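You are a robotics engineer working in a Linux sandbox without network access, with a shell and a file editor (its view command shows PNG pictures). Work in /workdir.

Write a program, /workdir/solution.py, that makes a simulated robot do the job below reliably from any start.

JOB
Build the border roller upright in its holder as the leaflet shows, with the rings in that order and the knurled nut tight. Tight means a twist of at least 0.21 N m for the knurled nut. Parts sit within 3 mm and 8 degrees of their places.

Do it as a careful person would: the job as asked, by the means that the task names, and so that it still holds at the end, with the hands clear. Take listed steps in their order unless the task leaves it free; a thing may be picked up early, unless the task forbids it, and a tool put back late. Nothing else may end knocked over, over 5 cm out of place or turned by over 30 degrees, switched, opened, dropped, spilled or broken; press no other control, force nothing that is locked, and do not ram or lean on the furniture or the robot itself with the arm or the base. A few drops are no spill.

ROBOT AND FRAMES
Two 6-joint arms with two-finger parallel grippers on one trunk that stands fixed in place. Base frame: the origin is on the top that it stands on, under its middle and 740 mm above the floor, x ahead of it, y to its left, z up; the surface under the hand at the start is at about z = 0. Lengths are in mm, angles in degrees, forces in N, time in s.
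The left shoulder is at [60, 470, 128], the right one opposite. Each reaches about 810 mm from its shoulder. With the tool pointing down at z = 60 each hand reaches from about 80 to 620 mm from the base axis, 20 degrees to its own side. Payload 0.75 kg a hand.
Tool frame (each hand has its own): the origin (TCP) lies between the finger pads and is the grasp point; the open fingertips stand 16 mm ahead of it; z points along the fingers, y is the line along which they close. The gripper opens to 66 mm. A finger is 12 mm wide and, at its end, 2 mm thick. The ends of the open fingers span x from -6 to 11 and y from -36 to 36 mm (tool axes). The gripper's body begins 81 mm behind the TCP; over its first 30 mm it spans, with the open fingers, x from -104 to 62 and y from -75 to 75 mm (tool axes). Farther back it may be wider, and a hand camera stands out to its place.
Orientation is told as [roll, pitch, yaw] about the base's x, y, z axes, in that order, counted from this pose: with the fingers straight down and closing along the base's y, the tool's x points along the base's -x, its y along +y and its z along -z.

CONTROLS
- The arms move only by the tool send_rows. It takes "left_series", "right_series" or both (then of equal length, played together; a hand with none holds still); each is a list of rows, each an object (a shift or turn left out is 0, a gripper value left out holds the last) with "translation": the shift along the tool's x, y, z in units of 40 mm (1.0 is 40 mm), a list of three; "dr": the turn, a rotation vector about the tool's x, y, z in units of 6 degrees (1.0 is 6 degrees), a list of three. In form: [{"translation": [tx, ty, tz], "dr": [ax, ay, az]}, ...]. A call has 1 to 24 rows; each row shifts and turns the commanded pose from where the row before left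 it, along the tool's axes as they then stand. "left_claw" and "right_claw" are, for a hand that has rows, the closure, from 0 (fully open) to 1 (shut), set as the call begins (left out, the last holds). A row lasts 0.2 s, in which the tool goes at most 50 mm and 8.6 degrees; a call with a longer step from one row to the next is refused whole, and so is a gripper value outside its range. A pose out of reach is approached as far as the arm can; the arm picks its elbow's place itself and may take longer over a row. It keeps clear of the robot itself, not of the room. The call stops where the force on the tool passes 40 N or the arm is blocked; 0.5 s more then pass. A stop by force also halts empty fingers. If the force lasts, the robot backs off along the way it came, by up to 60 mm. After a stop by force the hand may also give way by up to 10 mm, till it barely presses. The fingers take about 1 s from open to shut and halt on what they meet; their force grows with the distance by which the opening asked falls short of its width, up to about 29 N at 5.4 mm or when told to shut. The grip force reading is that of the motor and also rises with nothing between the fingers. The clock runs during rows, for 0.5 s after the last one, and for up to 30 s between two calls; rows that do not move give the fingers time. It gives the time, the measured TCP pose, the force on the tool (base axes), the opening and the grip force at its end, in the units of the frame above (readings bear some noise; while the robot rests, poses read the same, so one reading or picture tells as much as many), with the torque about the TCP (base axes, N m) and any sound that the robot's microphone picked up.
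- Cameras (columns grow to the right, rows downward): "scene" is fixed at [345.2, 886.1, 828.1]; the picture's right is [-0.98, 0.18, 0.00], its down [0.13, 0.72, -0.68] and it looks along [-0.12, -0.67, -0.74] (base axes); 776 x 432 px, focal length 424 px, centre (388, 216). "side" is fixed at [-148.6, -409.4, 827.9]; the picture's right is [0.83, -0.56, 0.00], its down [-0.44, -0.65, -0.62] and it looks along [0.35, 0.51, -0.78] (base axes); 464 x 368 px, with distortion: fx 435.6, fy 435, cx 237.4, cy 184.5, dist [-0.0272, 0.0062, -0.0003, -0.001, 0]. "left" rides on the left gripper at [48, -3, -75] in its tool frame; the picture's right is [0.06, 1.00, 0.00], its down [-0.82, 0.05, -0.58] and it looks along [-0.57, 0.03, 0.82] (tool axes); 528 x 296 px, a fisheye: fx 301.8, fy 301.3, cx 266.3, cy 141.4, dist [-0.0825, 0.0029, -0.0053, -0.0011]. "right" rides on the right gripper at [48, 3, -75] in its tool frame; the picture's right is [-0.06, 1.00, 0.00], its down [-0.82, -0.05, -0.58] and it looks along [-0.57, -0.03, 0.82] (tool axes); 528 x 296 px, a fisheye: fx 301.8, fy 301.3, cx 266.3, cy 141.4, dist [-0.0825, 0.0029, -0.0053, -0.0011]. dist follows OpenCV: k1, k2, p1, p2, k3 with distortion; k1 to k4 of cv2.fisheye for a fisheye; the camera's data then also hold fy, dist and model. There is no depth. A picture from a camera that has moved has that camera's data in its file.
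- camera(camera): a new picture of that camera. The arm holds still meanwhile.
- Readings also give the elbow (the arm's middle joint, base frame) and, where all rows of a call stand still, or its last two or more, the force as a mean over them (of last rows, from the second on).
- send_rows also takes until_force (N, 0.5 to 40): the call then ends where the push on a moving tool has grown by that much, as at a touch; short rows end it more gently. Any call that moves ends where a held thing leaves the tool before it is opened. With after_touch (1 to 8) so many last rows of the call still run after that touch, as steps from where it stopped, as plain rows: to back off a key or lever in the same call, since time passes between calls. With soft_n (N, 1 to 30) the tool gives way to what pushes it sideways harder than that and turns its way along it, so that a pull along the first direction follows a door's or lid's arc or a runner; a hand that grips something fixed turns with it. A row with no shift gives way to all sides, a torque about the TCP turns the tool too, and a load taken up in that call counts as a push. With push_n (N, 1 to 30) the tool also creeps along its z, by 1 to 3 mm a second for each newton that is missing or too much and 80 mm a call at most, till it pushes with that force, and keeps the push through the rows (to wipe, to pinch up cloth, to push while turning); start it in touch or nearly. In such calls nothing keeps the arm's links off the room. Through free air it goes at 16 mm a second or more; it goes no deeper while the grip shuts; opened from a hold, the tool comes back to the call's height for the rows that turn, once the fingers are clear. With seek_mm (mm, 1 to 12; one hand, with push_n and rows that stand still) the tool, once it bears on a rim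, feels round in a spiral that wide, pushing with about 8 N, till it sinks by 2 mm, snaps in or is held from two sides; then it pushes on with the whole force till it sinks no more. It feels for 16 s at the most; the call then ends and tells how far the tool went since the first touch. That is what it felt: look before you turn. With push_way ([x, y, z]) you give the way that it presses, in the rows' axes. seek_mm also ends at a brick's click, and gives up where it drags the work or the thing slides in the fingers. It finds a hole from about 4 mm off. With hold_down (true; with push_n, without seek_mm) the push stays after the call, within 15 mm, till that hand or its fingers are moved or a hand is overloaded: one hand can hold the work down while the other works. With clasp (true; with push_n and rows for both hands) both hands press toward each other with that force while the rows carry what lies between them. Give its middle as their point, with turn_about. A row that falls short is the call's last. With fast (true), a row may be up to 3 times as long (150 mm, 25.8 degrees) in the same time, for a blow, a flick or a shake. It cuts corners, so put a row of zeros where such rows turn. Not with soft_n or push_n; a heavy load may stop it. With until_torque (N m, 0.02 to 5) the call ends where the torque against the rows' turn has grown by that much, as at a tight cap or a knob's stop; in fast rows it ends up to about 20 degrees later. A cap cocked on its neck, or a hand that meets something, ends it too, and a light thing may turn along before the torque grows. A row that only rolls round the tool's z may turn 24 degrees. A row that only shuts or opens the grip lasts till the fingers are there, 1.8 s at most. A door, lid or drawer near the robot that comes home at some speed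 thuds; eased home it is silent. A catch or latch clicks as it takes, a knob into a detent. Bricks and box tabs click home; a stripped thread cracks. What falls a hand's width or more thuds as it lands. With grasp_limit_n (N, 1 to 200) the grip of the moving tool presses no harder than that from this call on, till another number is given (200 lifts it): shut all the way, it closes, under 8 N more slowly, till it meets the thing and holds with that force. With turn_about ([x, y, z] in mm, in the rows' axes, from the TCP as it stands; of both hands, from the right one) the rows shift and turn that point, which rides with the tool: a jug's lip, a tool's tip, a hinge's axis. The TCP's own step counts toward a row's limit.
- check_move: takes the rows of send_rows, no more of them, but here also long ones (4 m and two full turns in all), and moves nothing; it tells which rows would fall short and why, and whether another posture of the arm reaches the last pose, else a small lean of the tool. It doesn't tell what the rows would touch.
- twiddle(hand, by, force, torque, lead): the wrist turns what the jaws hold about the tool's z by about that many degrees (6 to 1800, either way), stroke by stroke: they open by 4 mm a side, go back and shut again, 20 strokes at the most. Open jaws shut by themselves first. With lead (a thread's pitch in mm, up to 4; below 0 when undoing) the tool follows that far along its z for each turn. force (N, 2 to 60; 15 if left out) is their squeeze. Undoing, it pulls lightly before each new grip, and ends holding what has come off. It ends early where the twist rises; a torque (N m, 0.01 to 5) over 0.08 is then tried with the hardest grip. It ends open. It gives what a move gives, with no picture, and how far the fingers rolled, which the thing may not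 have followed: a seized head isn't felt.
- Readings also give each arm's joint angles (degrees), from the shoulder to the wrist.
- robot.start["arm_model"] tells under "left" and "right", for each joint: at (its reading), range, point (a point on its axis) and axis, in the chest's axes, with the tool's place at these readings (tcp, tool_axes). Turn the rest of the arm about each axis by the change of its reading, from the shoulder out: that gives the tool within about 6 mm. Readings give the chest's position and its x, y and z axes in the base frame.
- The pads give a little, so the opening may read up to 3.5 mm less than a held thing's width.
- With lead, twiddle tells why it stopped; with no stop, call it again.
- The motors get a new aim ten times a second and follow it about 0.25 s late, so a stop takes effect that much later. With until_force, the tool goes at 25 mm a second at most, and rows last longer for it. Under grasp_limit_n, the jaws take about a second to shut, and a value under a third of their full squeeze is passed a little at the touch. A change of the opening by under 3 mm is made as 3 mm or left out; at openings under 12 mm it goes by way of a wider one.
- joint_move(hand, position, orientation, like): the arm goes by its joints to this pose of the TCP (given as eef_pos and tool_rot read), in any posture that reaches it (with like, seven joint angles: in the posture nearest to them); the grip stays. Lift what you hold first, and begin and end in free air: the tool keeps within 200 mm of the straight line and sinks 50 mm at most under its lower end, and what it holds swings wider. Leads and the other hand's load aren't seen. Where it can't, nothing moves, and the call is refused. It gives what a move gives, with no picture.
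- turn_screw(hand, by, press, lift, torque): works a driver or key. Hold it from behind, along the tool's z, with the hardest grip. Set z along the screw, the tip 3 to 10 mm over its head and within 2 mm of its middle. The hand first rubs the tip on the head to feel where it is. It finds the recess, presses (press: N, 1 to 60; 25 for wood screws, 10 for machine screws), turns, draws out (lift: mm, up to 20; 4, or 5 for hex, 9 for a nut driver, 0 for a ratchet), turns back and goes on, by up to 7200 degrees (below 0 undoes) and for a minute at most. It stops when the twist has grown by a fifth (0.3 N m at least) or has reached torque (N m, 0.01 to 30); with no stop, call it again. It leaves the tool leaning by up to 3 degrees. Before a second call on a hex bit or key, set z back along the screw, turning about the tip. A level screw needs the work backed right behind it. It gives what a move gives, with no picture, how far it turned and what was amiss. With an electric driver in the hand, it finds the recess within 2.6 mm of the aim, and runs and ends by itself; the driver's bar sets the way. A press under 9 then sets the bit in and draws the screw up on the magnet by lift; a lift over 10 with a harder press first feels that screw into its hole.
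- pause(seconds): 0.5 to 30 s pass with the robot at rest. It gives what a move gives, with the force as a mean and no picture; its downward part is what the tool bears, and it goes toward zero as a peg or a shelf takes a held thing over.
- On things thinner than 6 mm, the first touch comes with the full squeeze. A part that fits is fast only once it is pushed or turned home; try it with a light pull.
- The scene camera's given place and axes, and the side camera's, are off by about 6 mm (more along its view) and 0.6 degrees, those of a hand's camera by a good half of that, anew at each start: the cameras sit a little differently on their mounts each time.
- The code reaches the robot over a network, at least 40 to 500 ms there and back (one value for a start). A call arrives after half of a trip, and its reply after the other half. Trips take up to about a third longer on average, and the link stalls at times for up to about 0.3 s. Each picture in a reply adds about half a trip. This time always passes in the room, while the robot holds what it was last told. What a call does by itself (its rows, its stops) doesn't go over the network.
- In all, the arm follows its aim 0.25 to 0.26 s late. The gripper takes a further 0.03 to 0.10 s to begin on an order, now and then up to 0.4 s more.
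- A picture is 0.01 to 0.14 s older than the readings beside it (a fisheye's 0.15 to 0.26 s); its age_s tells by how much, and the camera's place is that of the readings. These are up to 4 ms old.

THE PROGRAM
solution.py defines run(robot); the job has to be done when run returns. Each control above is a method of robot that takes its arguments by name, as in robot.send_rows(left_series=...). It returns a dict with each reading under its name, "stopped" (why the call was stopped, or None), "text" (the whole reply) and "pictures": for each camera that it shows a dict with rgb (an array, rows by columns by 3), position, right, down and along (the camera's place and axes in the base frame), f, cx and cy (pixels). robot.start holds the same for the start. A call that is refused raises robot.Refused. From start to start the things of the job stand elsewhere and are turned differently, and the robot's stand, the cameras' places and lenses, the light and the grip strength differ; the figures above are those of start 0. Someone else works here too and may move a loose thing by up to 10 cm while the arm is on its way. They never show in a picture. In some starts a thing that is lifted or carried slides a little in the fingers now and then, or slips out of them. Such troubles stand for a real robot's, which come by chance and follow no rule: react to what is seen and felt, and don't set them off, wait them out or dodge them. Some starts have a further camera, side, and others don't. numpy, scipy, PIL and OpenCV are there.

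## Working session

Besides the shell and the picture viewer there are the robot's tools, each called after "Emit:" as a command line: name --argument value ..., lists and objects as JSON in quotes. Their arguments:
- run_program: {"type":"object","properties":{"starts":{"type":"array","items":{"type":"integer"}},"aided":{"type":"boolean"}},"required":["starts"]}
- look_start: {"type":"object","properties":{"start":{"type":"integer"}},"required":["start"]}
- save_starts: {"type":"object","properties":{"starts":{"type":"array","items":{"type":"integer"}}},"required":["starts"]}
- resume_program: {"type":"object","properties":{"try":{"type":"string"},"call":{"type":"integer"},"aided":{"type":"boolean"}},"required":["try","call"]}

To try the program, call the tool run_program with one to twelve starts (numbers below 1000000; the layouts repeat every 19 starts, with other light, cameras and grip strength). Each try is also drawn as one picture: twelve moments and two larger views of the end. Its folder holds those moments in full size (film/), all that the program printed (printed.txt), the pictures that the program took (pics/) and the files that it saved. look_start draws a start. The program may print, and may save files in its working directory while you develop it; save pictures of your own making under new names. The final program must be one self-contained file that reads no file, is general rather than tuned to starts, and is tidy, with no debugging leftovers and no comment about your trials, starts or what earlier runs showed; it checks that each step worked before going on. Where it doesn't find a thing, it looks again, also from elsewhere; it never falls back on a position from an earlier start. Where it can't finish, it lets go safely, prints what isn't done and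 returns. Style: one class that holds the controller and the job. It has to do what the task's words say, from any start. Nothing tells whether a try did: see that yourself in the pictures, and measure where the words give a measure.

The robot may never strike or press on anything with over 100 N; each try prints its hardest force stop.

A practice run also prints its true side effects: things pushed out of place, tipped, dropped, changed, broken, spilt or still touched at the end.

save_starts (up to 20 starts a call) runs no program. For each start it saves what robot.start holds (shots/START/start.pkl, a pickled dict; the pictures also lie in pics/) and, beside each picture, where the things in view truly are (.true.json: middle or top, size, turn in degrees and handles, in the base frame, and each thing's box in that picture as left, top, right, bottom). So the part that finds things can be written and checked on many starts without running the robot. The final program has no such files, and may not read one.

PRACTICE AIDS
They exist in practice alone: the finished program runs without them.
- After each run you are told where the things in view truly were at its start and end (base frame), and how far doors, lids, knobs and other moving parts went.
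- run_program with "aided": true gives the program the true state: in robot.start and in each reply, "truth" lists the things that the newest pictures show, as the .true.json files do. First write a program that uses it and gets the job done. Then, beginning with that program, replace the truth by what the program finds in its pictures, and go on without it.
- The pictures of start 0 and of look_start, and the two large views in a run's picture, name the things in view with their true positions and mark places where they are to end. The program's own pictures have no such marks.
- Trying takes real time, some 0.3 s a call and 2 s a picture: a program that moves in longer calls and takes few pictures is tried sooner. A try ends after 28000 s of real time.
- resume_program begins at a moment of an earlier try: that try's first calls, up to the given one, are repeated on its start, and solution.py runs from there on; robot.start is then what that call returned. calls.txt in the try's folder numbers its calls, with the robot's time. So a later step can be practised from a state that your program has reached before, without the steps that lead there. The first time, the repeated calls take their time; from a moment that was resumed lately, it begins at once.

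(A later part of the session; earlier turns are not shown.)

```bash
cd /workdir; cat src/p3_motion.py src/p4_see.py
```

```text
class RollerBuilder:
    """The controller of both arms and the job."""

    def __init__(self, robot):
        self.robot = robot
        self.arms = [self.describe_arm(name, side) for name, side in (("left", -1), ("right", 1))]
        self.now = None
        self.take_readings(robot.start)
        for arm in self.arms:
            arm.aim = arm.read
        self.holder = self.spindle = None
        self.fixtures = []
        self.loose = []
        self.stack = []
        self.last_seen = {}
        self.dice = np.random.default_rng(0)

    def describe_arm(self, name, side):
        """An arm's state: `aim` is its command, and `fit` its calibration (see `camera_pose`)."""
        start = self.robot.start
        picture = start["pictures"][name]
        axes = Rotation.from_euler("xyz", start[name + "_tool_rot"], degrees=True).as_matrix() @ DOWN
        return SimpleNamespace(
            name=name, side=side, shoulder=np.add(start["chest position"], start["arm_model"][name]["point"][1]),
            lens={key: picture[key] for key in ("f", "fy", "cx", "cy", "dist")},
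            mount=axes.T @ np.stack([picture["right"], picture["down"], picture["along"]], 1),
            fit=np.zeros(15), aim=None, rising=np.zeros(6, int), extra_lag=np.zeros((2, 6)),
            read=None, opening=FULL_OPENING, held=None, grip=None, sight=None)

    # ---------------------------------------------------------------- moving

    def take_readings(self, reply):
        self.now = reply
        for arm in self.arms:
            axes = Rotation.from_euler("xyz", reply[arm.name + "_tool_rot"], degrees=True).as_matrix() @ DOWN
            arm.read = inverse(arm.side, reply[arm.name + "_eef_pos"] - arm.shoulder, axes)
            arm.opening = reply[arm.name + "_opening"]
        return reply

    def send(self, arm, rows, claw=None, **options):
        if claw is not None:
            options[arm.name + "_claw"] = float(np.clip(claw, 0, 1))
        return self.take_readings(self.robot.send_rows(**{arm.name + "_series": rows}, **options))

    @staticmethod
    def joints(arm):
        """The arm's calibrated joint angles."""
        return arm.read + arm.fit[:6]

    def pose(self, arm, joints=None):
        """The true TCP and tool axes, now or at the given calibrated joint angles."""
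        tcp, axes, _ = forward(arm.side, self.joints(arm) if joints is None else joints)
        return tcp + arm.shoulder + arm.fit[6:9], axes

    @staticmethod
    def solve(arm, tcp, axes):
        return inverse(arm.side, tcp - arm.shoulder - arm.fit[6:9], axes)

    @staticmethod
    def lag(arm, read):
        return (typical_lag(read) + arm.extra_lag)[arm.rising, np.arange(6)]

    def synchronise(self, arm):
        """Gives the arm an absolute command where it stands, so that its command is known again."""
        aim = arm.read - typical_lag(arm.read).mean(0)
        tcp, axes, _ = forward(arm.side, aim)
        try:
            self.take_readings(self.robot.joint_move(
                hand=arm.name, position=(tcp + arm.shoulder).tolist(), like=np.insert(aim, 2, 0).tolist(),
                orientation=Rotation.from_matrix(axes @ DOWN).as_euler("xyz", degrees=True).tolist()))
        except self.robot.Refused:
            return
        arm.aim, arm.extra_lag = aim, np.zeros((2, 6))

    def follow(self, arm, path, free=True, **options):
        """Runs through calibrated joint angles, leading each joint by its friction; tells why it stopped, if so.

        What a joint is off by after a move through `free` air corrects the lead that it gets from then on.
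        """
        began = last = arm.read
        aims = []
        for read in path - arm.fit[:6]:
            moving = np.abs(read - last) > 0.02
            arm.rising = np.where(moving, read > last, arm.rising).astype(int)
            last = np.where(moving, read, last)
            if not aims and len(path) > 1:
                aims.append(began - self.lag(arm, began))
            aims.append(read - self.lag(arm, read))
        stopped = self.command(arm, *forward(arm.side, np.array(aims))[:2], **options)
        if free and not stopped:
            miss = np.clip(arm.read - last, -0.8, 0.8) * (last != began)
            gain = np.where(np.arange(2)[:, None] == arm.rising, 0.65, 0.45)
            arm.extra_lag = np.clip(arm.extra_lag + gain * miss, -2, 2)
        return stopped

    def command(self, arm, tcps, axes, **options):
        """Takes the arm's command through poses that are given from its shoulder; tells why it stopped, if so."""
        poses = [forward(arm.side, arm.aim)[:2], *zip(tcps, axes)]
        rows = [row for a, b in zip(poses, poses[1:]) for row in rows_between(*a, *b)]
        for first in range(0, len(rows), 24):
            stopped = self.send(arm, rows[first:first + 24], **options)["stopped"]
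            if stopped:
                arm.aim = arm.read
                return stopped
        arm.aim = inverse(arm.side, *poses[-1])
        return None

    def line(self, arm, tcp, axes, step=12.0, **options):
        """Moves the tool straight to a true pose."""
        start, start_axes = self.pose(arm)
        twist = to_vector(start_axes.T @ axes)
        share = eased(max(norm(tcp - start), 5 * norm(twist)), step)[:, None]
        return self.follow(arm, self.solve(arm, start + share * (tcp - start), start_axes @ from_vector(share * twist)),
                           **options)

    def settle(self, arm, tcp, axes, sideways, upward=3.5):
        """Works off the error that friction left over, in free air, till it is within the given bounds."""
        goal = self.solve(arm, tcp, axes)
        for _ in range(6):
            now = self.joints(arm)
            miss = self.pose(arm)[0] - tcp
            if norm(miss / [sideways, sideways, upward]) < 1 and np.abs(goal - now).max() < 1.2:
                return
            if self.follow(arm, np.where(np.abs(goal - now) > [0.06, 0.15, 0.12, 0.15, 0.15, 0.5], goal, now)[None]):
                return

    def shift(self, arm, steps, twists=0.0, about=np.zeros(3), **options):
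        """Takes the command through offsets, and turns about an upright line at `about` from the TCP, from where it is."""
        tcp, axes, _ = forward(arm.side, arm.aim)
        turns = turn(2, np.broadcast_to(twists, len(steps)))
        return self.command(arm, tcp + steps + about - turns @ about, turns @ axes, **options)

    def roll(self, arm, angle):
        """Turns the wrist alone, the way that tightens a nut."""
        aims = arm.aim + np.outer([0.5, 1], [0, 0, 0, 0, 0, arm.side * angle])
        return self.command(arm, *forward(arm.side, aims)[:2])

    def lower(self, arm, tcp, axes, press=8.0, step=5.0):
        """Brings the tool down to a pose, pressing on by up to `press` mm; gives the height that it stays above it."""
        stopped = self.line(arm, tcp, axes, step, free=False)
        while (short := self.pose(arm)[0][2] - tcp[2]) > 1 and press > 0 and not stopped:
            stopped = self.shift(arm, -min(short, press, 6) * UP[None])
            press -= np.clip(short, 4, 6)
        return short

    def set_opening(self, arm, width, **options):
        return self.send(arm, [{}], claw=1 - width / FULL_OPENING, **options)

    # ---------------------------------------------------------------- keeping clear

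    def balls(self, arm, joints, opening=None):
        """Middles and radii of balls that fill the hand and forearm: as they are now, or empty with this opening."""
        finger = FINGER_BALLS + [0, (opening or arm.opening) / 2, 0, 0]
        local = np.vstack([finger, finger * [1, -1, 1, 1], BODY_BALLS])
        if arm.held and not opening:
            load = arm.held.balls
            local = np.vstack([local, np.c_[(load[:, :3] - arm.grip[0]) @ arm.grip[1], load[:, 3]]])
        tcp, axes, elbow = forward(arm.side, joints)
        wrist = tcp - HAND * axes[..., 2]
        link = wrist[..., None, :] + np.linspace(0, 1, 6)[:, None] * (elbow - wrist)[..., None, :]
        middles = np.concatenate([tcp[..., None, :] + local[:, :3] @ np.swapaxes(axes, -1, -2), link], -2)
        return middles + arm.shoulder + arm.fit[6:9], np.r_[local[:, 3], np.full(6, 52.0)]

    def other(self, arm):
        return self.arms[arm is self.arms[0]]

    def obstacles(self, spare=()):
        """Distance functions of the robot's stand and of the things on the table, but for those in `spare`."""
        out = [post(np.array([-5.0, 0.0]), 55, 1000)]
        for arm in self.arms:
            out += [post(arm.shoulder, 105, 10), post(arm.shoulder, 75, 170)]
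        return out + [solid for thing in without(self.fixtures + self.stack + self.loose, *spare) for solid in thing.solids]

    def clearance(self, arm, joints, opening=None, spare=(), floor=0.0, parked=False):
        """The least distance to the room and the other arm, as it stands or `parked`; below zero for postures out of reach."""
        out = np.full(len(joints), -100.0)
        usable = within_limits(joints - arm.fit[:6])
        middles, radii = self.balls(arm, joints[usable], opening)
        other = self.other(arm)
        tcp, axes, elbow = forward(other.side, PARKED if parked else self.joints(other))
        hand, wrist, elbow = other.shoulder + [tcp - 110 * axes[:, 2], tcp - HAND * axes[:, 2], elbow]
        distance = middles[..., 2] - floor
        for solid in self.obstacles(spare) + [rod(hand, wrist, 130), rod(wrist, elbow, 60), rod(elbow, other.shoulder, 60)]:
            distance = np.minimum(distance, solid(middles))
        out[usable] = (distance - radii).min(-1)
        return out

    def raised(self, arm, joints, height):
        """The posture with the TCP lifted to a height, and drawn in as far as that needs."""
        tcp, axes, _ = forward(arm.side, joints)
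        wrist = tcp - HAND * axes[:, 2] + max(height - tcp[2] - arm.shoulder[2], 0) * UP
        wrist[:2] *= min(1, np.sqrt(max(590 ** 2 - wrist[2] ** 2, 1)) / norm(wrist[:2]))
        return np.clip(inverse(arm.side, wrist + HAND * axes[:, 2], axes), JOINT_LOW + 5, JOINT_HIGH - 5)

    def strides(self, arm, start, goal, step):
        tcps, axes, _ = forward(arm.side, np.linspace(start, goal, 9))
        twist = norm(to_vector(np.swapaxes(axes[:-1], 1, 2) @ axes[1:])).sum()
        share = eased(max(norm(np.diff(tcps, axis=0)).sum(), 5.5 * twist), step)
        return start + share[:, None] * (goal - start)

    def route(self, arm, goal):
        """Corners of a clear way through the joints to a posture, or None."""
        start = np.clip(self.joints(arm), JOINT_LOW + arm.fit[:6] + 0.01, JOINT_HIGH + arm.fit[:6] - 0.01)
        ends = np.array([start, goal])
        slack = np.minimum(self.clearance(arm, ends) - 2, 25)
        tcps = self.pose(arm, ends)[0]
        ways = [[]] + [[self.raised(arm, start, low), self.raised(arm, goal, high)]
                       for low, high in sorted(product((110, 170, 240, 310, 380), repeat=2), key=sum)]
        ways += [[way[0], PARKED + (way[0] + way[1]) / 2 * [1, 0, 0, 0, 0, 1], way[1]] for way in ways[1:]]
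        best, least = None, np.inf
        for way in ways:
            corners = [start] + way + [goal]
            path = np.vstack([self.strides(arm, a, b, 14) for a, b in zip(corners, corners[1:])])
            apart = norm(self.pose(arm, path)[0][:, None] - tcps)
            room = self.clearance(arm, path)
            short = (np.minimum((slack + 0.15 * apart).min(1), 25) - room).max()
            if short <= 0:
                return corners
            if short < least and (room > np.minimum((slack + 0.03 * apart).min(1), 10) - 2).all():
                best, least = corners, short
        return best

    def travel(self, arm, goal, step=40.0):
        """Goes to a posture by a clear way; tells whether it got there."""
        for _ in range(2):
            corners = self.route(arm, goal)
            if corners is None:
                return False
            stopped = self.follow(arm, np.vstack([self.strides(arm, a, b, step) for a, b in zip(corners, corners[1:])
                                                  if b is goal or np.abs(b - a).max() > 0.1]))
            if not stopped and np.abs(self.joints(arm) - goal).max() < 2.5:
                return True
            self.synchronise(arm)
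            if arm.held and not self.holds(arm):
                break
        return False

    def park(self, arm):
        if np.abs(self.joints(arm) - PARKED).max() > 6:
            self.travel(arm, PARKED)

    # ---------------------------------------------------------------- looking

    def photograph(self, arm):
        """A picture from a hand at rest, with the posture that it was taken in."""
        self.send(arm, [{}])
        picture = self.robot.camera(camera=arm.name)["pictures"][arm.name]
        return SimpleNamespace(arm=arm, read=arm.read, opening=arm.opening, rgb=picture["rgb"])

    def learn_sight(self, arm, views):
        """Learns which pixels the open fingers hide, the table's colour and the camera's grain."""
        pictures = np.array([cv2.blur(view.rgb, (3, 3)) for view in views], np.float32)
        brightest = np.sort(pictures.max(-1), axis=0)[-2]
        hidden = cv2.morphologyEx((brightest < 0.55 * np.percentile(brightest, 80)).astype(np.uint8),
                                  cv2.MORPH_OPEN, np.ones((3, 3)))
        clear = (cv2.dilate(hidden, np.ones((9, 9))) == 0).astype(np.float32)
        clear[:2] = clear[-2:] = clear[:, :2] = clear[:, -2:] = 0
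        grid = plane(np.array([[80, -420], [420, 420]]), 0, 8)
        colours = []
        for view, picture in zip(views, pictures):
            pixels = project(view, grid)
            colours.append(sample(picture, pixels)[sample(clear, pixels) > 0.99])
        arm.sight = SimpleNamespace(clear=clear, table=np.median(np.vstack(colours), axis=0))

    def develop(self, view):
        """Adds the colours as shares of the table's, the mask of the free pixels and the least telling contrast."""
        arm = view.arm
        image = cv2.GaussianBlur(view.rgb.astype(np.float32), (0, 0), 0.7) / arm.sight.table.astype(np.float32)
        view.clear = arm.sight.clear
        if view.opening < FULL_OPENING - 3:
            rays = pixel_rays(arm.lens, np.indices(image.shape[1::-1]).T.astype(float))
            rays = rays @ (arm.mount @ from_vector(arm.fit[12:])).T
            lens = LENS_PLACE * [1, arm.side, 1] + arm.mount @ arm.fit[9:12]
            view.clear = view.clear.copy()
            for ball, side in product(FINGER_BALLS + [0, view.opening / 2, 0, 0], (-1, 1)):
                offset = ball[:3] * [1, side, 1] - lens
                view.clear[rays @ offset > np.sqrt(offset @ offset - ball[3] ** 2)] = 0
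        bare = like_table(image) & (view.clear > 0)
        if bare.mean() > 0.05:
            image /= np.median(image[bare], axis=0)
        ripple = norm(image[:, 2:] - image[:, :-2])[view.clear[:, 1:-1] > 0]
        view.image, view.grain = image, max(0.03, 2.5 * np.percentile(ripple, 35))
        return view

    def look(self, arm):
        return self.develop(self.photograph(arm))

    def viewpoints(self, arm, target, distances, pitches, rolls=(0,), floor=20.0):
        """Clear postures in which the hand camera has the target between the open fingers, the nearest first."""
        yaw, pitch, roll, distance = np.array(list(product(range(0, 360, 15), pitches, rolls, distances)), float).T
        axes = turn(2, yaw) @ turn(1, pitch) @ turn(0, roll) @ DOWN
        gaze = arm.mount @ pixel_rays(arm.lens, np.array([arm.lens["cx"], 115]))
        options = self.solve(arm, target - apply(axes, LENS_PLACE * [1, arm.side, 1] + distance[:, None] * gaze), axes)
        options = options[(self.clearance(arm, options, FULL_OPENING, floor=floor, parked=True) > 30)
                          & (cramp(options - arm.fit[:6]) < 0.45)]
        return options[np.argsort(norm((options - self.joints(arm)) * JOINT_WEIGHTS))]

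    def tour(self, arm, postures):
        """Pictures from those of the postures that the arm gets to."""
        self.park(self.other(arm))
        return [self.photograph(arm) for joints in postures if self.travel(arm, joints)]

    def look_round(self, arm, options, count):
        """Pictures from the first of the postures and from those that differ most from it and from each other."""
        chosen = list(options[:1])
        while len(chosen) < min(count, len(options)):
            chosen.append(options[np.argmax(norm((options[:, None] - chosen) * JOINT_WEIGHTS).min(1))])
        return [self.develop(view) for view in self.tour(arm, sorted(chosen, key=lambda joints: joints[5]))]

    def find_holder(self, views):
        """Sets the holder where most pictures show it; tells whether any did."""
        spots = [spot for spot in (spot_holder(view, WORK_AREA, range(-90, 90, 12)) for view in views) if spot[0] > 0.3]
        if not spots:
            return False
        scores, places, yaws = (np.array(column) for column in zip(*spots))
        near = norm(places[:, None] - places) < 60
        weights = scores * near[np.argmax(near @ scores ** 2)]
        yaw = np.angle(weights @ np.exp(2j * np.radians(yaws)), deg=True) / 2
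        self.holder = new_holder(weights @ places / weights.sum(), turn(2, yaw))
        return True

    def calibrate(self, views):
        """Fits both arms' errors and the holder's pose to all pictures of the holder; tells whether that worked."""
        holder = self.holder
        corners = np.array(list(product((-40, 40), (-50, 50), (6,))), float)
        marks = []
        for view in views:
            yaws = heading(holder.axes[:, 0]) + np.arange(-12, 13, 3)
            score, place, yaw = spot_holder(view, around(holder.place, 150), yaws)
            if score > 0.3:
                pixels = project(view, corners @ turn(2, yaw).T + place)
                marks.append(SimpleNamespace(view=view, thing=holder, points=np.repeat(corners, 2, 0),
                                             pixels=np.repeat(pixels, 2, 0), across=np.tile(np.eye(2), (4, 1))))
        views = [mark.view for mark in marks]
        adjust(marks, [holder], CALIBRATING, 3.0, self.arms)
        for reach in (6, 4, 2.5, 2):
            adjust([find_edges(view, holder, reach) for view in views], [holder], CALIBRATING, reach / 4, self.arms)
        return all(sum(support(holder, [view]) > 0.6 for view in views if view.arm is arm) >= 5 for arm in self.arms)

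    def refine(self, views):
        """Improves the calibration with close pictures of the holder and with the parts that lie about."""
        holder = self.holder
        views = [view for view in views if norm(eye(view)[0] - holder.place) < 450]
        close = [view for arm in self.arms for view in self.look_round(
            arm, self.viewpoints(arm, holder.place + 15 * UP, (140, 170, 200), (-15, 0, 15, 30, 45), (-20, 0, 20)), 4)]
        for reach in (6, 4):
            adjust([find_edges(view, holder, reach) for view in views + close], [holder], CALIBRATING, reach / 4, self.arms)
        return close

    def level(self, views):
        """Fits the calibration to the holder and the loose parts together, which levels it all over the table."""
        parts = [thing for thing in self.loose if thing.name != "spindle"]
        pairs = [(view, self.holder) for view in views] + [(view, part) for part in parts for view in in_sight(part.place, views, 5)]
        for reach in (4, 2.5):
            marks = [find_edges(view, thing, reach) for view, thing in pairs if norm(eye(view)[0] - thing.place) < 430]
            adjust([mark for mark in marks if len(mark.points) > 0.45 * mark.total], [self.holder] + parts, CALIBRATING,
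                   reach / 4, self.arms)

    def survey(self):
        """Calibrates the arms on the holder and maps the table."""
        unknown = SimpleNamespace(solids=[slab(np.zeros(3), np.eye(3), np.array([900, 900, UNKNOWN_TOP]))])
        self.fixtures = [unknown]
        for arm in self.arms:
            self.synchronise(arm)
        views = []
        for arm in self.arms:
            taken = self.tour(arm, SURVEY)
            self.learn_sight(arm, taken)
            views += [self.develop(view) for view in taken]
        for swing in (8, -8):
            if not self.find_holder(views):
                views += [self.develop(view) for arm in self.arms for view in self.tour(arm, SURVEY + [swing, 0, 0, 0, 0, 0])]
        if not self.holder:
            raise RuntimeError("the holder was not found")
        unknown.solids.append(slab(self.holder.place + [380, 0, 0], np.eye(3), np.array([150, 900, 275])))
        for count in (6, 9):
            for arm in self.arms[::-1]:
                views += self.look_round(arm, self.viewpoints(
                    arm, self.holder.place, (270, 310, 360), (-10, 5, 20, 35, 50, 65), (-25, 0, 25)), count)
            if self.calibrate(views):
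                break
        else:
            raise RuntimeError("the arms could not be calibrated on the holder")
        self.loose = spot_parts(views, WORK_AREA)
        leaflet = spot_leaflet(views) or SimpleNamespace(solids=unknown.solids[1:])
        sure = [part for part in self.loose if part.score > 1.4]
        self.fixtures = [self.holder, leaflet, spot_clutter(views, sure + [self.holder, leaflet])]
        self.loose = [part for part in self.loose if self.stands_free(part)]
        self.loose += spot_spindle(views, WORK_AREA, self.loose + self.fixtures)
        if self.find("spindle", []):
            self.level(views + self.refine(views))

    def stands_free(self, part):
        """Whether a part that was seen is clear of all else that is known, but for a spindle that lies across it."""
        return min(solid(part.place + 5 * UP) for solid in self.obstacles([part] + self.known("spindle"))) > 0

    def known(self, name):
        return [thing for thing in self.loose if thing.name == name]

    def search(self, place):
        """Looks at the table round a place from above all that may stand there, and brings the map up to date."""
        arm = self.arms[int(place[1] < 0)]
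        views = self.look_round(arm, self.viewpoints(arm, place * [1, 1, 0], (290, 340), (0, 15, 30, 45), floor=UNKNOWN_TOP - 15), 4)
        if not views:
            return
        area = around(place, 190)
        self.loose = [thing for thing in self.loose if np.abs(thing.place - place)[:2].max() > 160
                      or len(in_sight(thing.place, views)) < 2 or support(thing, in_sight(thing.place, views)) > 0.45]
        self.loose += [part for part in spot_parts(views, area) if self.stands_free(part)]
        if not self.spindle:
            self.loose += spot_spindle(views, area, self.loose + self.fixtures)

    def find(self, name, failures):
        """The loose things of a name, searched for from where one was seen last outward if need be.

        One at a place that `failures` lists three times counts only when the whole table shows no other.
        """
        for place in sorted(SEARCH_PLACES, key=lambda place: norm(place - self.last_seen.get(name, self.holder.place))):
            things = [thing for thing in self.known(name) if sum(norm(thing.place - failed) < 10 for failed in failures) < 3]
            if things:
                return things
            self.search(place)
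        failures.clear()
        return self.known(name)
```

```bash
cd /workdir; cat src/p5_plan.py src/p6_hand.py
```

```text
    # ---------------------------------------------------------------- choosing grips

    @staticmethod
    def grips(thing):
        """Ways to hold a thing: the TCP and tool axes in the thing's own axes, and what each way costs."""
        if thing.name == "spindle":
            yaw, pitch, height = np.array(list(product(range(0, 360, 90), range(-120, 121, 10), (80, 100))), float).T
            cost = np.abs(pitch) / 10 + (height - 80) / 20
        else:
            yaw, pitch = np.array(list(product(range(0, 360, 10), range(-30, 31, 10))), float).T
            height = (8.0 if "ring" in thing.name else 5.5) + np.abs(pitch) / 20
            cost = (pitch / 12) ** 2
        axes = turn(2, yaw) @ turn(1, pitch) @ DOWN
        pad = PAD * [thing.name != "nut", 1, 1]
        return height[:, None] * UP - axes @ pad, axes, cost

    @staticmethod
    def tool_pose(place, axes, grip):
        """Where the tool is when the thing that it holds with this grip has this pose."""
        return place + apply(axes, grip[0]), axes @ grip[1]

    def cost(self, arm, tcps, axes, opening, spare):
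        """How awkward tool poses are for an arm: infinite where it lacks the room or the reach."""
        joints = self.solve(arm, tcps, axes)
        room = self.clearance(arm, joints, opening, spare, floor=-12, parked=True)
        return np.where(room > 2, 6 * np.maximum(1 - room / 20, 0) ** 2 + 4 * cramp(joints - arm.fit[:6]), np.inf)

    @staticmethod
    def standoff(thing):
        """How far the open hand stays back along its fingers before it closes in on a thing."""
        return 95.0 if thing.name == "spindle" and lean(thing.axes[:, 2]) < 45 else 55.0

    @staticmethod
    def jaw_width(thing):
        return min(thing.width + 18, FULL_OPENING)

    def table_cost(self, arm, thing, grip, place, axes):
        """The cost of taking a thing up from a pose on the table, or of putting it down there."""
        tcps, tool = self.tool_pose(place, axes, grip)
        ways = [(tcps, self.jaw_width(thing)), (tcps - 25 * tool[..., 2], self.jaw_width(thing)),
                (tcps - self.standoff(thing) * tool[..., 2], FULL_OPENING), (tcps + 30 * UP, thing.width)]
        return np.max([self.cost(arm, tcp, tool, opening, [thing]) for tcp, opening in ways], axis=0)

    def stack_top(self):
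        return SEAT + COLLAR_HIGH + sum(part.height for part in self.stack)

    def goals(self, thing):
        """The axes, all as good as each other, in which a thing joins the roller."""
        return (self.spindle or self.holder).axes @ turn(2, np.arange(0, 360, 30 if thing.name == "nut" else 90))

    def roller_cost(self, arm, thing, grip, axes):
        """The cost of bringing a thing to the roller with these grips."""
        if thing.name == "spindle":
            tcps, tool = self.tool_pose(self.holder.place + SEAT * UP, axes, grip)
            ways = [tcps, tcps + 40 * UP, tcps - 95 * tool[..., 2]]
            return np.max([self.cost(arm, tcp, tool, FULL_OPENING, [thing]) for tcp in ways], axis=0)
        tcps, tool = self.tool_pose(self.spindle.place + STUD_TOP * UP, axes, grip)
        low = max(self.stack_top() - SEAT - STUD_TOP, -70)
        costs = [self.cost(arm, tcps + rise * UP, tool, FULL_OPENING, [thing]) for rise in (HOVER, low)]
        if thing.name != "nut":
            return np.max(costs, axis=0)
        wound = arm.side * self.solve(arm, tcps, tool)[..., 5] + STROKE
        return np.where(lean(tool[..., 2]) < 6, np.max(costs, axis=0) + np.abs(wound - 15) / 30, np.inf)

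    def onward_costs(self, arm, thing):
        """For each of a thing's grips, the least cost of bringing it to the roller with that."""
        tcps, tools, own = self.grips(thing)
        return own + np.min([self.roller_cost(arm, thing, (tcps, tools), goal) for goal in self.goals(thing)], axis=0)

    def free_poses(self, thing, axes):
        """Poses on the bare table, turned from `axes` about the vertical, with room round a thing, and what each costs."""
        spots = plane(np.array([[110, -320], [431, 321]]), 0, 40).reshape(-1, 3)
        turns = turn(2, np.arange(0, 360, 60)) @ axes
        spots, turns = np.repeat(spots, len(turns), 0), np.tile(turns, (len(spots), 1, 1))
        balls = apply(turns[:, None], thing.balls[:, :3] - thing.height / 2 * UP)
        sag = 0.0 if lean(axes[:, 2]) < 45 else (balls[0, :, 2] - thing.balls[:, 3]).min() + thing.height / 2 * axes[2, 2]
        places = spots - thing.height / 2 * turns[..., 2] * [1, 1, 0] - sag * UP
        room = np.min([solid((spots[:, None] + balls) * [1, 1, 0]) for solid in self.obstacles([thing])], axis=(0, 2))
        costs = np.maximum(70 - room, 0) / 15 + norm(spots - self.holder.place) / 300
        return places[room > 30], turns[room > 30], costs[room > 30]

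    def relay_costs(self, arm, thing, costs, places, turns):
        """For poses on the table, the least cost of handling a thing there with one of its best grips, and which that is."""
        tcps, tools, _ = self.grips(thing)
        best = []
        for i in np.argsort(costs):
            if len(best) < 6 and np.isfinite(costs[i]) and all(norm(tools[i] - tools[j]).max() > 0.3 for j in best):
                best.append(i)
        totals = np.array([np.full(len(places), np.inf)]
                          + [costs[i] + self.table_cost(arm, thing, (tcps[i], tools[i]), places, turns) for i in best])
        return totals.min(0), np.array([0] + best)[totals.argmin(0)]

    def plan(self, things, doubt):
        """The least costly way to get one of the things to the roller: straight there, or by a relay on the table.

        `doubt` shuffles the costs by up to so much, for another way than one that failed.
        """
        ways, pickings = [], []
        onward = [self.onward_costs(arm, things[0]) for arm in self.arms]
        tcps, tools, _ = self.grips(things[0])
        for thing, (arm, rest) in product(things, zip(self.arms, onward)):
            picking = self.table_cost(arm, thing, (tcps, tools), thing.place, thing.axes) + doubt * self.dice.random(len(tcps))
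            pickings.append((thing, arm, picking))
            i = np.argmin(picking + rest)
            ways.append(SimpleNamespace(cost=picking[i] + rest[i], thing=thing, arm=arm, grip=(tcps[i], tools[i]), relay=None))
        for thing, arm, picking in pickings if min(way.cost for way in ways) > RELAY_COST + 4 else ():
            if np.isfinite(picking.min()):
                places, turns, awkward = self.free_poses(thing, thing.axes)
                picking = picking + (lean((thing.axes @ tools)[..., 2]) / 20) ** 2
                first, grips = self.relay_costs(arm, thing, picking, places, turns)
                second = np.min([self.relay_costs(taker, thing, rest, places, turns)[0]
                                 for taker, rest in zip(self.arms, onward)], axis=0)
                j = np.argmin(total := first + second + awkward + RELAY_COST)
                ways.append(SimpleNamespace(cost=total[j], thing=thing, arm=arm, grip=(tcps[grips[j]], tools[grips[j]]),
                                            relay=(places[j], turns[j])))
        return min(ways, key=lambda way: way.cost)

    # ---------------------------------------------------------------- handling

    def note_grip(self, arm, thing):
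        """Takes note that the thing, in the pose that it has now, rides with the hand."""
        tcp, axes = self.pose(arm)
        arm.held, arm.grip = thing, ((tcp - thing.place) @ thing.axes, thing.axes.T @ axes)

    def carried(self, arm):
        """The place and axes that the hand has taken its load to."""
        tcp, tool = self.pose(arm)
        axes = tool @ arm.grip[1].T
        return tcp - axes @ arm.grip[0], axes

    @staticmethod
    def holds(arm):
        return arm.held is not None and -7 < arm.opening - arm.held.width < 3

    def on_spindle(self, thing):
        return bool(self.spindle) and norm((thing.place - self.spindle.place)[:2]) < BAR

    def let_go(self, arm, width=FULL_OPENING):
        """Opens the fingers and gives what they held, in the pose that it was left in."""
        thing = arm.held
        thing.place, thing.axes = self.carried(arm)
        self.last_seen[thing.name] = thing.place
        arm.held = None
        self.set_opening(arm, width)
        return thing

    def withdraw(self, arm, distance):
        """Draws the open hand back along its fingers, and opens it fully."""
        tcp, axes = self.pose(arm)
        self.line(arm, tcp - distance * axes[:, 2], axes)
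        self.set_opening(arm, FULL_OPENING)

    def confirm(self, thing, view):
        """Corrects a loose thing's pose by a close picture; tells whether it is still there."""
        if thing.name == "spindle":
            return snap(thing, [view], (3, 3, 0, 0, 0, 5) if lean(thing.axes[:, 2]) < 5 else (2, 2, 3, 1, 1, 2), (7, 4, 2.5)) > 0.55
        if snap(thing, [view], FLAT, (10, 5, 2.5)) < 0.65 or thing.name not in names_for(face_colour(thing, [view])):
            return False
        if thing.name != "nut":
            read_hole(thing, [view])
        return True

    def pick(self, arm, thing, grip):
        """Takes a thing up from the table; tells whether the hand holds it."""
        self.park(self.other(arm))
        tcp, axes = self.tool_pose(thing.place, thing.axes, grip)
        standoff = self.standoff(thing)
        if not self.travel(arm, self.solve(arm, tcp - standoff * axes[:, 2], axes)):
            return False
        expected = self.last_seen[thing.name] = thing.place
        there = self.confirm(thing, self.look(arm))
        if there and norm(thing.place - expected) > 6:
            return False
        if there:
            tcp, axes = self.tool_pose(thing.place, thing.axes, grip)
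            self.set_opening(arm, self.jaw_width(thing))
            self.line(arm, tcp - 20 * axes[:, 2], axes)
            self.settle(arm, tcp - 20 * axes[:, 2], axes, 1.5)
            if self.lower(arm, tcp, axes, 5) < 3.5:
                self.set_opening(arm, 0, grasp_limit_n=RING_GRIP if "ring" in thing.name else 200)
                self.send(arm, [{}] * 3)
                self.note_grip(arm, thing)
                if self.holds(arm):
                    self.loose = without(self.loose, thing)
                    rise = SEAT + STUD_TOP + HOVER - thing.place[2] if self.on_spindle(thing) else 30
                    self.line(arm, tcp + rise * UP, axes, 8)
                    return self.measure_held(arm)
                self.let_go(arm, self.jaw_width(thing))
            self.withdraw(arm, standoff)
        self.loose = without(self.loose, thing)
        self.search(expected)
        return False

    def measure_held(self, arm):
        """Measures how the load sits in the fingers; tells whether it is still between them."""
        view = self.look(arm)
        if not self.holds(arm):
            return False
        thing = arm.held
        tcp, tool = self.pose(arm)
        place, axes = self.carried(arm)
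        across = tool[:, 1]
        axis = unit(axes[:, 2] - across * (axes[:, 2] @ across))
        square = np.stack([np.cross(across, axis), across, axis], 1)
        middle = place + thing.height / 2 * axes[:, 2]
        place = middle - across * ((middle - tcp) @ across) - thing.height / 2 * axis
        fits = []
        for slide in ([0, 0, 0], [4, 0, 0], [-4, 0, 0], [0, 0, -4], [9, 0, 0], [-9, 0, 0], [0, 0, -9]):
            thing.place, thing.axes = place + square @ slide, square
            fits.append((snap(thing, [view], IN_HAND, (8, 4, 2.5)) - 0.01 * norm(slide), thing.place, thing.axes))
            if fits[-1][0] > 0.8:
                break
        score, thing.place, thing.axes = max(fits, key=lambda fit: fit[0])
        if score > 0.55:
            if thing.name not in ("nut", "spindle"):
                read_hole(thing, [view])
            self.note_grip(arm, thing)
        return True

    def set_down(self, arm, place, axes):
        """Puts the load down on the table in a pose; tells whether it did."""
        tcp, tool = self.tool_pose(place, axes, arm.grip)
        if not self.travel(arm, self.solve(arm, tcp + 30 * UP, tool), 25):
            return False
        self.lower(arm, tcp - UP, tool, 4)
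        if not self.holds(arm):
            return False
        thing = self.let_go(arm, self.jaw_width(arm.held))
        thing.place, thing.axes = place, axes
        self.loose.append(thing)
        self.withdraw(arm, self.standoff(thing))
        return True

    def empty_hand(self, arm):
        """Puts a load aside on the table, or looks where it fell if it has slipped out."""
        thing = arm.held
        if self.holds(arm):
            axes = self.carried(arm)[1]
            if lean(axes[:, 2]) < 45:
                axes = turn(2, heading(axes[:, 0]))
            places, turns, costs = self.free_poses(thing, axes)
            costs = costs + self.table_cost(arm, thing, arm.grip, places, turns)
            for i in np.argsort(costs)[:min(np.isfinite(costs).sum(), 30):10]:
                if self.holds(arm) and self.set_down(arm, places[i], turns[i]):
                    return
        if self.holds(arm):
            self.shift(arm, -self.carried(arm)[0][2] * UP[None], until_force=12)
        self.search(self.let_go(arm).place)
```

```bash
cd /workdir; cat src/p7_job.py src/p9_run.py; cat dev/build.py dev/t5.py dev/log.py dev/sub.py dev/nt.sh
```

```text
    # ---------------------------------------------------------------- building

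    def best_goal(self, arm, place):
        """The axes in which to bring the load to the roller, the nearer to how it is held now the better; None if none does."""
        goals = self.goals(arm.held)
        apart = np.abs(self.solve(arm, *self.tool_pose(place, goals, arm.grip)) - self.joints(arm)).max(-1)
        costs = self.roller_cost(arm, arm.held, arm.grip, goals) + np.minimum(apart, 60) / 15 + apart / 200
        return goals[costs.argmin()] if np.isfinite(costs.min()) else None

    def hover(self, arm, place):
        """Brings the load precisely to a place over the roller; gives its axes there, or None."""
        goal = self.best_goal(arm, place)
        if goal is None or not self.travel(arm, self.solve(arm, *self.tool_pose(place + 2 * UP, goal, arm.grip)), 30):
            return None
        if not self.measure_held(arm) or (goal := self.best_goal(arm, place)) is None:
            return None
        tcp, axes = self.tool_pose(place, goal, arm.grip)
        if norm(to_vector(self.pose(arm)[1].T @ axes)) > 20:
            self.travel(arm, self.solve(arm, tcp, axes), 25)
        else:
            self.line(arm, tcp, axes, 6)
        self.settle(arm, tcp, axes, 0.9)
        return goal if self.holds(arm) else None

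    def ease_in(self, arm, place, goal):
        """Lowers the load to a place, with a wriggle where it catches; tells whether it got there."""
        tcp, axes = self.tool_pose(place, goal, arm.grip)
        if self.lower(arm, tcp, axes, 4, 4) > 3.5 and self.holds(arm):
            share = np.sin(np.linspace(0, np.pi, 24))
            steps = turn(2, np.linspace(0, 900, 24))[..., 0] * 6 * share[:, None]
            self.shift(arm, steps, 9 * share * np.sin(np.arange(24) * 0.9), (place - tcp) * [1, 1, 0])
        return self.holds(arm) and self.pose(arm)[0][2] - tcp[2] < 3.5

    def engage(self, arm, rim, depths):
        """Lines the load up over the roller's rim and eases it down by each of the depths; gives its axes, or None."""
        for _ in range(4):
            goal = self.hover(arm, rim + HOVER * UP)
            if goal is None or all(self.ease_in(arm, rim - depth * UP, goal) for depth in depths):
                return goal
            self.line(arm, *self.tool_pose(rim + HOVER * UP, goal, arm.grip), 8, free=False)
        return None

    def side_views(self, arm, target, count):
        """Pictures that look at a place aslant, and so show how high things sit; the other arm helps out if need be."""
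        for arm in (arm, self.other(arm)):
            options = self.viewpoints(arm, target, (170, 200, 230), (-25, -15, -5, 65, 75), (-20, 0, 20))
            if views := self.look_round(arm, options[:len(options) // 2 + 2], count):
                break
        return views

    def seat_spindle(self, arm):
        """Stands the spindle in the holder; tells whether it is seen to sit there."""
        seat = self.holder.place + SEAT * UP
        goal = self.engage(arm, self.holder.place + BOSS_TOP * UP, [10])
        if goal is None:
            return False
        self.lower(arm, *self.tool_pose(seat - 3 * UP, goal, arm.grip), 6)
        spindle = self.let_go(arm)
        spindle.place, spindle.axes = seat, goal
        self.loose.append(spindle)
        self.withdraw(arm, 95)
        seen = new_spindle(seat, goal)
        if snap(seen, self.side_views(arm, seat + 90 * UP, 2), (1, 1, 3, 1, 1, 1)) > 0.5 and norm(seen.place - seat) < 3:
            self.loose, self.spindle = without(self.loose, spindle), spindle
            self.fixtures.append(spindle)
            return True
        self.search(seat)
        return False

    def lowest_reach(self, arm, goal):
        """How low the hand can take its load down the spindle, which it then meets with its body."""
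        heights = np.arange(self.stack_top(), SEAT + STUD_TOP)
        places = self.spindle.place * [1, 1, 0] + heights[:, None] * UP
        room = self.clearance(arm, self.solve(arm, *self.tool_pose(places, goal, arm.grip)), FULL_OPENING, self.stack)
        return heights[min(np.flatnonzero(np.r_[True, room < 4])[-1], len(heights) - 1)]

    def thread(self, arm):
        """Slides a ring, spacer or end disc onto the spindle; tells whether it sits on the stack."""
        top = self.spindle.place + STUD_TOP * UP
        goal = self.engage(arm, top, np.unique(np.minimum([9, 23, 33], top[2] - self.stack_top())))
        if goal is None:
            return not self.holds(arm) and self.check_stack(arm, self.let_go(arm), False)
        low = self.spindle.place * [1, 1, 0] + self.lowest_reach(arm, goal) * UP
        self.lower(arm, *self.tool_pose(low, goal, arm.grip), 12, 8)
        hand = self.tool_pose(top + HOVER * UP, goal, arm.grip)
        part = self.let_go(arm)
        self.line(arm, *hand, 15)
        return self.check_stack(arm, part, True)

    def height_over_stack(self, arm, part):
        """Looks for a part along the spindle; gives the gap under it, or None if it does not show there."""
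        seat = self.spindle.place * [1, 1, 0] + self.stack_top() * UP
        views = []
        for count, least in ((1, 0.7), (3, 0.55), (4, 0.5)):
            views += self.side_views(arm if count < 4 else self.other(arm), seat + part.height * UP, count)
            fits = [(0.0, seat)]
            for rise in np.arange(0, SEAT + STUD_TOP - seat[2] + 2, 5):
                part.place, part.axes = seat + rise * UP, self.spindle.axes
                score = snap(part, views, STACKED, (4, 2.5))
                if part.place[2] > seat[2] - 4.5 and part.name in names_for(face_colour(part, views)):
                    fits.append((score, part.place))
            score, part.place = max(fits, key=lambda fit: fit[0])
            if score > least and (count > 1 or abs(part.place[2] - seat[2]) < 3):
                return part.place[2] - seat[2]
        part.place = seat
        return None

    def check_stack(self, arm, part, threaded):
        """Adds a part that has left the hand to the stack if it sits there, or to the loose things if it hangs higher.

        One that was felt to be `threaded` sits there too if it shows neither on the spindle nor on the table.
        """
        released, others = part.place, len(self.known(part.name))
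        gap = self.height_over_stack(arm, part) if norm((released - self.spindle.place)[:2]) < 30 else None
        if gap is None:
            self.search(released)
            if not threaded or len(self.known(part.name)) > others:
                return False
        seated = gap is None or gap < 4
        (self.stack if seated else self.loose).append(part)
        return seated

    def twist(self, arm, readings=1):
        """The torque that the wrist bears against tightening, as a mean of some readings."""
        replies = [self.now] + [self.send(arm, [{}] * 2) for _ in range(readings - 1)]
        return -np.mean([reply[arm.name + "_torque"] for reply in replies], axis=0) @ forward(arm.side, arm.read)[1][:, 2]

    def regrip(self, arm, wrist):
        """Opens, turns the wrist to an angle and grips the nut on the stud again, with the fingertips clear of the end disc."""
        tcp = self.spindle.place * [1, 1, 0] + (self.stack_top() + 20.5) * UP
        for _ in range(4):
            self.set_opening(arm, 44)
            self.roll(arm, wrist - arm.side * arm.aim[5])
            self.settle(arm, tcp, turn(2, heading(self.pose(arm)[1][:, 1]) - 90) @ DOWN, 1.3, 2.5)
            self.set_opening(arm, 0, grasp_limit_n=200)
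            if self.holds(arm) and abs(self.pose(arm)[0][2] - tcp[2]) < 2.7:
                break
        return self.holds(arm)

    def stroke(self, arm, idle, snug):
        """Turns the nut by one stroke, slowly once it is `snug`; gives the most twist it bore, and whether the pads slipped.

        `idle` gathers the readings of the freely running nut, which show the wrist's own friction.
        """
        width, most = arm.opening, 0.0
        self.shift(arm, -2 * UP[None])
        while most < 1.4 * TIGHT and (room := STROKE - arm.side * arm.aim[5]) > 5:
            snug = snug or most > 0.1
            stopped = self.roll(arm, min(room, 10 if snug else 40))
            reading, friction = self.twist(arm), np.median(idle)
            if reading > friction + 0.1:
                reading = self.twist(arm, 5)
            elif not snug:
                idle.append(reading)
            width, most = max(width, arm.opening), max(most, reading - friction)
            if stopped or arm.opening < width - 0.75:
                return most, True
        return most, False

    def tighten(self, arm):
        """Runs the nut down till it is tight or the pads keep slipping; gives the strokes that it ran free and the twist borne."""
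        idle, free, borne, slips = [0.04] * 3, 0, 0.0, 0
        for count in range(18):
            if count and not self.regrip(arm, -STROKE):
                break
            most, slipped = self.stroke(arm, idle, borne > 0.13)
            borne = max(borne, most)
            free += borne < 0.15
            slips += slipped and most > 0.15
            if borne > (1.4 if slips < 2 else 1.1) * TIGHT or slips > 4:
                break
        return free, borne

    def screw_on(self, arm):
        """Sets the nut on the stud and tightens it; tells whether it is seen to sit on the stack."""
        if self.engage(arm, self.spindle.place + STUD_TOP * UP, [6]) is None:
            return False
        free, borne = self.tighten(arm)
        for _ in range(2):
            if free < 3 and self.holds(arm):  # a nut that binds so soon sits askew on the thread
                for _ in range(free + 2):
                    self.regrip(arm, STROKE)
                    self.roll(arm, -2 * STROKE)
                self.regrip(arm, -STROKE)
                free, borne = self.tighten(arm)
        nut = self.let_go(arm)
        self.withdraw(arm, 12)
        if self.check_stack(arm, nut, borne > 0.15):
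            if borne < TIGHT:
                raise RuntimeError(f"the nut was seen to bear only {borne:.2f} N m")
            return True
        if borne > 0.15:
            raise RuntimeError("the nut binds, but is not seen to sit on the end disc")
        return False

    def add(self, name):
        """Brings a thing of this name to the roller, as often as it takes."""
        mount = {"spindle": self.seat_spindle, "nut": self.screw_on}.get(name, self.thread)
        failures = []
        for attempt in range(12):
            things = [thing for thing in self.loose if self.on_spindle(thing)] or self.find(name, failures)
            if not things:
                raise RuntimeError(f"no {name} was found")
            way = self.plan(things, np.clip(attempt - 1, 0, 4))
            if not np.isfinite(way.cost):
                if not without(self.find(name, 3 * [thing.place for thing in things]), *things):
                    raise RuntimeError(f"the {name} is out of reach")
                continue
            failures.append(way.thing.place)
            if self.pick(way.arm, way.thing, way.grip):
                if way.relay:
                    self.set_down(way.arm, *way.relay)
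                elif mount(way.arm):
                    return
            if way.arm.held:
                self.empty_hand(way.arm)
        raise RuntimeError(f"the {name} would not go on")

    def build(self):
        """Does the job, and leaves both hands empty and clear whatever happens."""
        steps = ["spindle", *LEAFLET_ORDER, "nut"]
        try:
            self.survey()
            while steps:
                self.add(steps[0])
                steps.pop(0)
        except Exception as trouble:
            print(f"Stopped: {trouble}. Not done: {', '.join(steps)}.")
        for arm in self.arms:
            if arm.held:
                self.empty_hand(arm)
            self.park(arm)


def run(robot):
    RollerBuilder(robot).build()
import sys,glob,os
# build.py [tail.py] : concatenates the pieces into solution.py
src='/workdir/src/'
parts=sorted(glob.glob(src+'p[0-8]*.py'))
txt=''.join(open(p).read() for p in parts)
open('/workdir/dev/core.py','w').write(txt)
if len(sys.argv)>1:
    txt+='\n\n'+open('/workdir/dev/log.py').read()+'\n\n'+''.join(open(a).read() for a in sys.argv[1:])
else: txt+=open(src+'p9_run.py').read()
open('/workdir/solution.py','w').write(txt)
compile(txt,'solution.py','exec');print(len(txt.split('\n')),'lines')
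def run(robot):
    b=Dev(robot);t0=time.time()
    try: b.build()
    except Exception: b.say(traceback.format_exc());print('CRASH')
    b.say('real',time.time()-t0,'cpu',time.process_time());b.save()
import pickle,time,traceback
np.set_printoptions(precision=1,suppress=True,linewidth=200)
class Logged:
    def __init__(s,robot):
        s.r=robot;s.start=robot.start;s.Refused=robot.Refused;s.log=[];s.truth={};s.dev=None
    def __getattr__(s,name):
        def f(**k):
            o=getattr(s.r,name)(**k)
            if o.get('truth'): s.truth=o['truth']
            s.log.append((name,k,{a:b for a,b in o.items() if a!='pictures'}))
            odd=[l for l in o['text'].split('\n') if l and not l.startswith(('left_','right_','chest','clock','left joints','right joints','truth','stops so far'))]
            if (odd or o.get('stopped')) and name not in('camera',) and s.dev: s.dev.say('!!',name,o.get('stopped'),' / '.join(odd)[:330])
            return o
        return f
TN={'dot ring':'blue ring','diamond ring':'red ring','bar ring':'yellow ring','cross ring':'green ring','knurled nut':'nut'}
def short(x):
    if isinstance(x,(float,np.floating)): return '%.2f'%x
    if isinstance(x,SimpleNamespace): return getattr(x,'name','ns')
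    if isinstance(x,np.ndarray) and x.ndim>1: return 'M'
    if isinstance(x,(list,tuple)): return '('+','.join(short(y) for y in x)+')'
    return str(x)
class Dev(RollerBuilder):
    def __init__(s,robot):
        s.L=Logged(robot);s.shots=[];s.tag='survey';s.lines=[];s.depth=0;s.states={};super().__init__(s.L);s.L.dev=s
    def say(s,*a): s.lines.append('[%d|%d] '%(len(s.L.log),len(s.shots))+' '*s.depth+' '.join(short(x) for x in a))
    def photograph(s,arm):
        v=super().photograph(arm)
        s.shots.append(dict(hand=arm.name,tag=s.tag,pic=dict(rgb=v.rgb),read=v.read,now={k:x for k,x in s.now.items() if k!='pictures'},truth=s.L.truth,call=len(s.L.log),fit=arm.fit.copy(),rising=arm.rising.copy(),things=s.state(),held=arm.held and (arm.held.name,arm.grip)));return v
    def state(s): return [(t.name,t.place.copy(),t.axes.copy()) for t in s.loose if t is not None]
    def true(s,t):
        "truth minus belief, relative to the holder, for a thing"
        T=[x for x in s.L.truth or [] if TN.get(x['name'],x['name'])==t.name]
        if not T: return ''
        h=np.round(s.holder.place/10)*10;h=np.array([180+50*round((h[0]-180)/50),50*round(h[1]/50),0])
        mid=t.place+t.axes[:,2]*t.height/2-s.holder.place+h
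        x=min(T,key=lambda x:norm(x['centre']-mid))
        return 'TRUE-EST %s dyaw %.0f tilt %s/%.1f'%(x['centre']-mid,wrap(x['yaw']-heading(t.axes[:,0])+heading(s.holder.axes[:,0]),90),x['tilt'],lean(t.axes[:,2]))
    def snapshot(s):
        th=lambda t:(t.name,t.place,t.axes)
        return dict(arms=[dict(fit=a.fit,aim=a.aim,rising=a.rising,extra_lag=a.extra_lag.copy(),sight=a.sight,grip=a.grip,mount=a.mount,held=a.held and th(a.held)) for a in s.arms],holder=(s.holder.place,s.holder.axes),spindle=s.spindle and th(s.spindle),loose=[th(t) for t in s.loose],stack=[th(t) for t in s.stack],leaflet=(s.fixtures[1].place,s.fixtures[1].axes) if hasattr(s.fixtures[1],'place') else None)
    def save(s,**k):
        T={}
        for x in s.shots:
            if x['tag']=='survey':
                for t in x['truth'] or []: T[(t['name'],tuple(t['centre']))]=t
        pickle.dump(dict(start=s.L.start,shots=s.shots,truth=list(T.values()),log=s.L.log,fits=[a.fit for a in s.arms],holder=s.holder and (s.holder.place,s.holder.axes),states=s.states,base=getattr(s,'base',0),**k),open('data.pkl','wb'))
        open('notes.txt','w').write('\n'.join(s.lines)+'\n')
def trace(name,before=None,after=None):
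    base=getattr(RollerBuilder,name)
    def f(s,*a,**k):
        m=before(s,*a) if before else None
        s.depth+=1
        try: r=base(s,*a,**k)
        finally: s.depth-=1
        x=after(s,r,m,*a) if after else [r]
        if x is not None: s.say(name,*x)
        return r
    setattr(Dev,name,f)
def _err(s,arm,tcp): return s.pose(arm)[0]-tcp
def _add(s,name):
    s.tag=name;s.say('=====',name);s.states[len(s.L.log)]=s.snapshot()
trace('add',_add,lambda s,r,m,*a:None)
trace('survey',None,lambda s,r,m:[s.holder.place,[t.name for t in s.loose],s.arms[0].fit,s.arms[1].fit])
trace('calibrate');trace('check_stack');trace('height_over_stack',lambda s,*a:len(s.shots),lambda s,r,m,arm,p:[r,'views',len(s.shots)-m,s.true(p)])
trace('plan',lambda s,*a:time.time(),lambda s,r,m,*a:[r.thing.place,r.cost,'%.1fs'%(time.time()-m)]+([r.arm.name,'lean',lean((r.thing.axes@r.grip[1])[:,2]),'relay',r.relay and r.relay[0]] if np.isfinite(r.cost) else []))
trace('confirm',lambda s,t,v:t.place,lambda s,r,m,t,v:[r,support(t,[v]),t.place-m,s.true(t)])
trace('settle',lambda s,*a:len(s.L.log),lambda s,r,m,arm,tcp,*a:[len(s.L.log)-m,_err(s,arm,tcp)])
trace('lower',lambda s,*a:len(s.L.log),lambda s,r,m,arm,tcp,*a:[len(s.L.log)-m,'z',tcp[2],_err(s,arm,tcp),'F',np.array(s.now[arm.name+'_ft_force'])])
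trace('measure_held',lambda s,arm:s.carried(arm),lambda s,r,m,arm:[r,arm.opening]+(['moved',(arm.held.place-m[0])@s.pose(arm)[1],'tilt',to_vector(arm.held.axes@m[1].T)@s.pose(arm)[1],s.true(arm.held)] if r else []))
trace('travel',None,lambda s,r,m,arm,goal,*a:None if r else ['FAILED',arm.name,s.joints(arm),goal])
trace('ease_in',None,lambda s,r,m,*a:None if r else ['FAILED'])
trace('search',None,lambda s,r,m,p:[p,[t.name for t in s.loose]])
trace('twist',None,lambda s,r,m,arm,n=1:[n,r,'j6 %.0f'%arm.read[5],'z %.1f'%s.pose(arm)[0][2],arm.opening] if n>1 else None)
trace('regrip',lambda s,*a:s.states.__setitem__(len(s.L.log),s.snapshot()),lambda s,r,m,arm,w:[r,s.pose(arm)[0]-s.holder.place,arm.opening,s.now[arm.name+'_gripper_force']])
for n in('stroke','tighten','screw_on','pick','set_down','empty_hand','seat_spindle','thread','lowest_reach'): trace(n)
def _hover(s,r,m,arm,p):
    s.states[len(s.L.log)]=s.snapshot();return [r is not None,s.joints(arm)]
trace('hover',None,_hover)
def make(name,place,axes): return new_spindle(place,axes) if name=='spindle' else new_part(name,place,axes)
def restore(s,S):
    for a,d in zip(s.arms,S['arms']):
        for k,v in d.items(): setattr(a,k,v)
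        a.held=d['held'] and make(*d['held'])
    s.holder=new_holder(*S['holder']);s.spindle=S['spindle'] and make(*S['spindle']);s.loose=[make(*t) for t in S['loose']];s.stack=[make(*t) for t in S['stack']]
    place,sl=S['leaflet'];axes=sl@turn(1,-LEAFLET_SLANT)
    leaf=SimpleNamespace(place=place,axes=sl,solids=[slab(place+sl@[60,0,150],sl,np.array([64,216,156])),slab(place+axes@[120,0,20],axes,np.array([90,216,20]))])
    s.fixtures=[s.holder,leaf,SimpleNamespace(solids=[slab(s.holder.place+[80,150,0],np.eye(3),np.array([36,36,32]))])]+([s.spindle] if s.spindle else [])
def last_reply(D,n): return [l[2] for l in D['log'][:n] if 'left_tool_rot' in l[2]][-1]
def resumed(robot,runs):
    "runs: {(run,call)}; picks the one whose readings match"
    now=robot.start if 'left_eef_pos' in robot.start else robot.pause(seconds=0.5)
    for run,call in runs:
        D=pickle.load(open(f'/workdir/runs/{run}/data.pkl','rb'));n=call-D.get('base',0);L=last_reply(D,n)
        if max(norm(np.subtract(L[k],now[k])) for k in('left_eef_pos','right_eef_pos'))<4: break
    else: raise Exception('no match')
    class R:
        start=D['start'];Refused=robot.Refused
        def __getattr__(s,k): return getattr(robot,k)
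    b=Dev(R());restore(b,D['states'][max(k for k in D['states'] if k<=n)]);b.take_readings(now);b.base=call+(now is not robot.start);return b
def sub(f,a,b):
    p='/workdir/src/'+f;s=open(p).read();assert s.count(a)==1,(f,s.count(a),a);open(p,'w').write(s.replace(a,b))
def between(f,a,b,new):
    p='/workdir/src/'+f;s=open(p).read();assert s.count(a)==1,(f,s.count(a),a);i=s.index(a);j=s.index(b,i+1) if b else len(s);open(p,'w').write(s[:i]+new+s[j:])
#!/bin/bash
# short notes
grep -v -E " lower | settle |lowest_reach|pick True|thread True| twist | regrip True| stroke |hover True|measure_held True|confirm True" /workdir/runs/$1/notes.txt | cut -c1-${2:-150}
```

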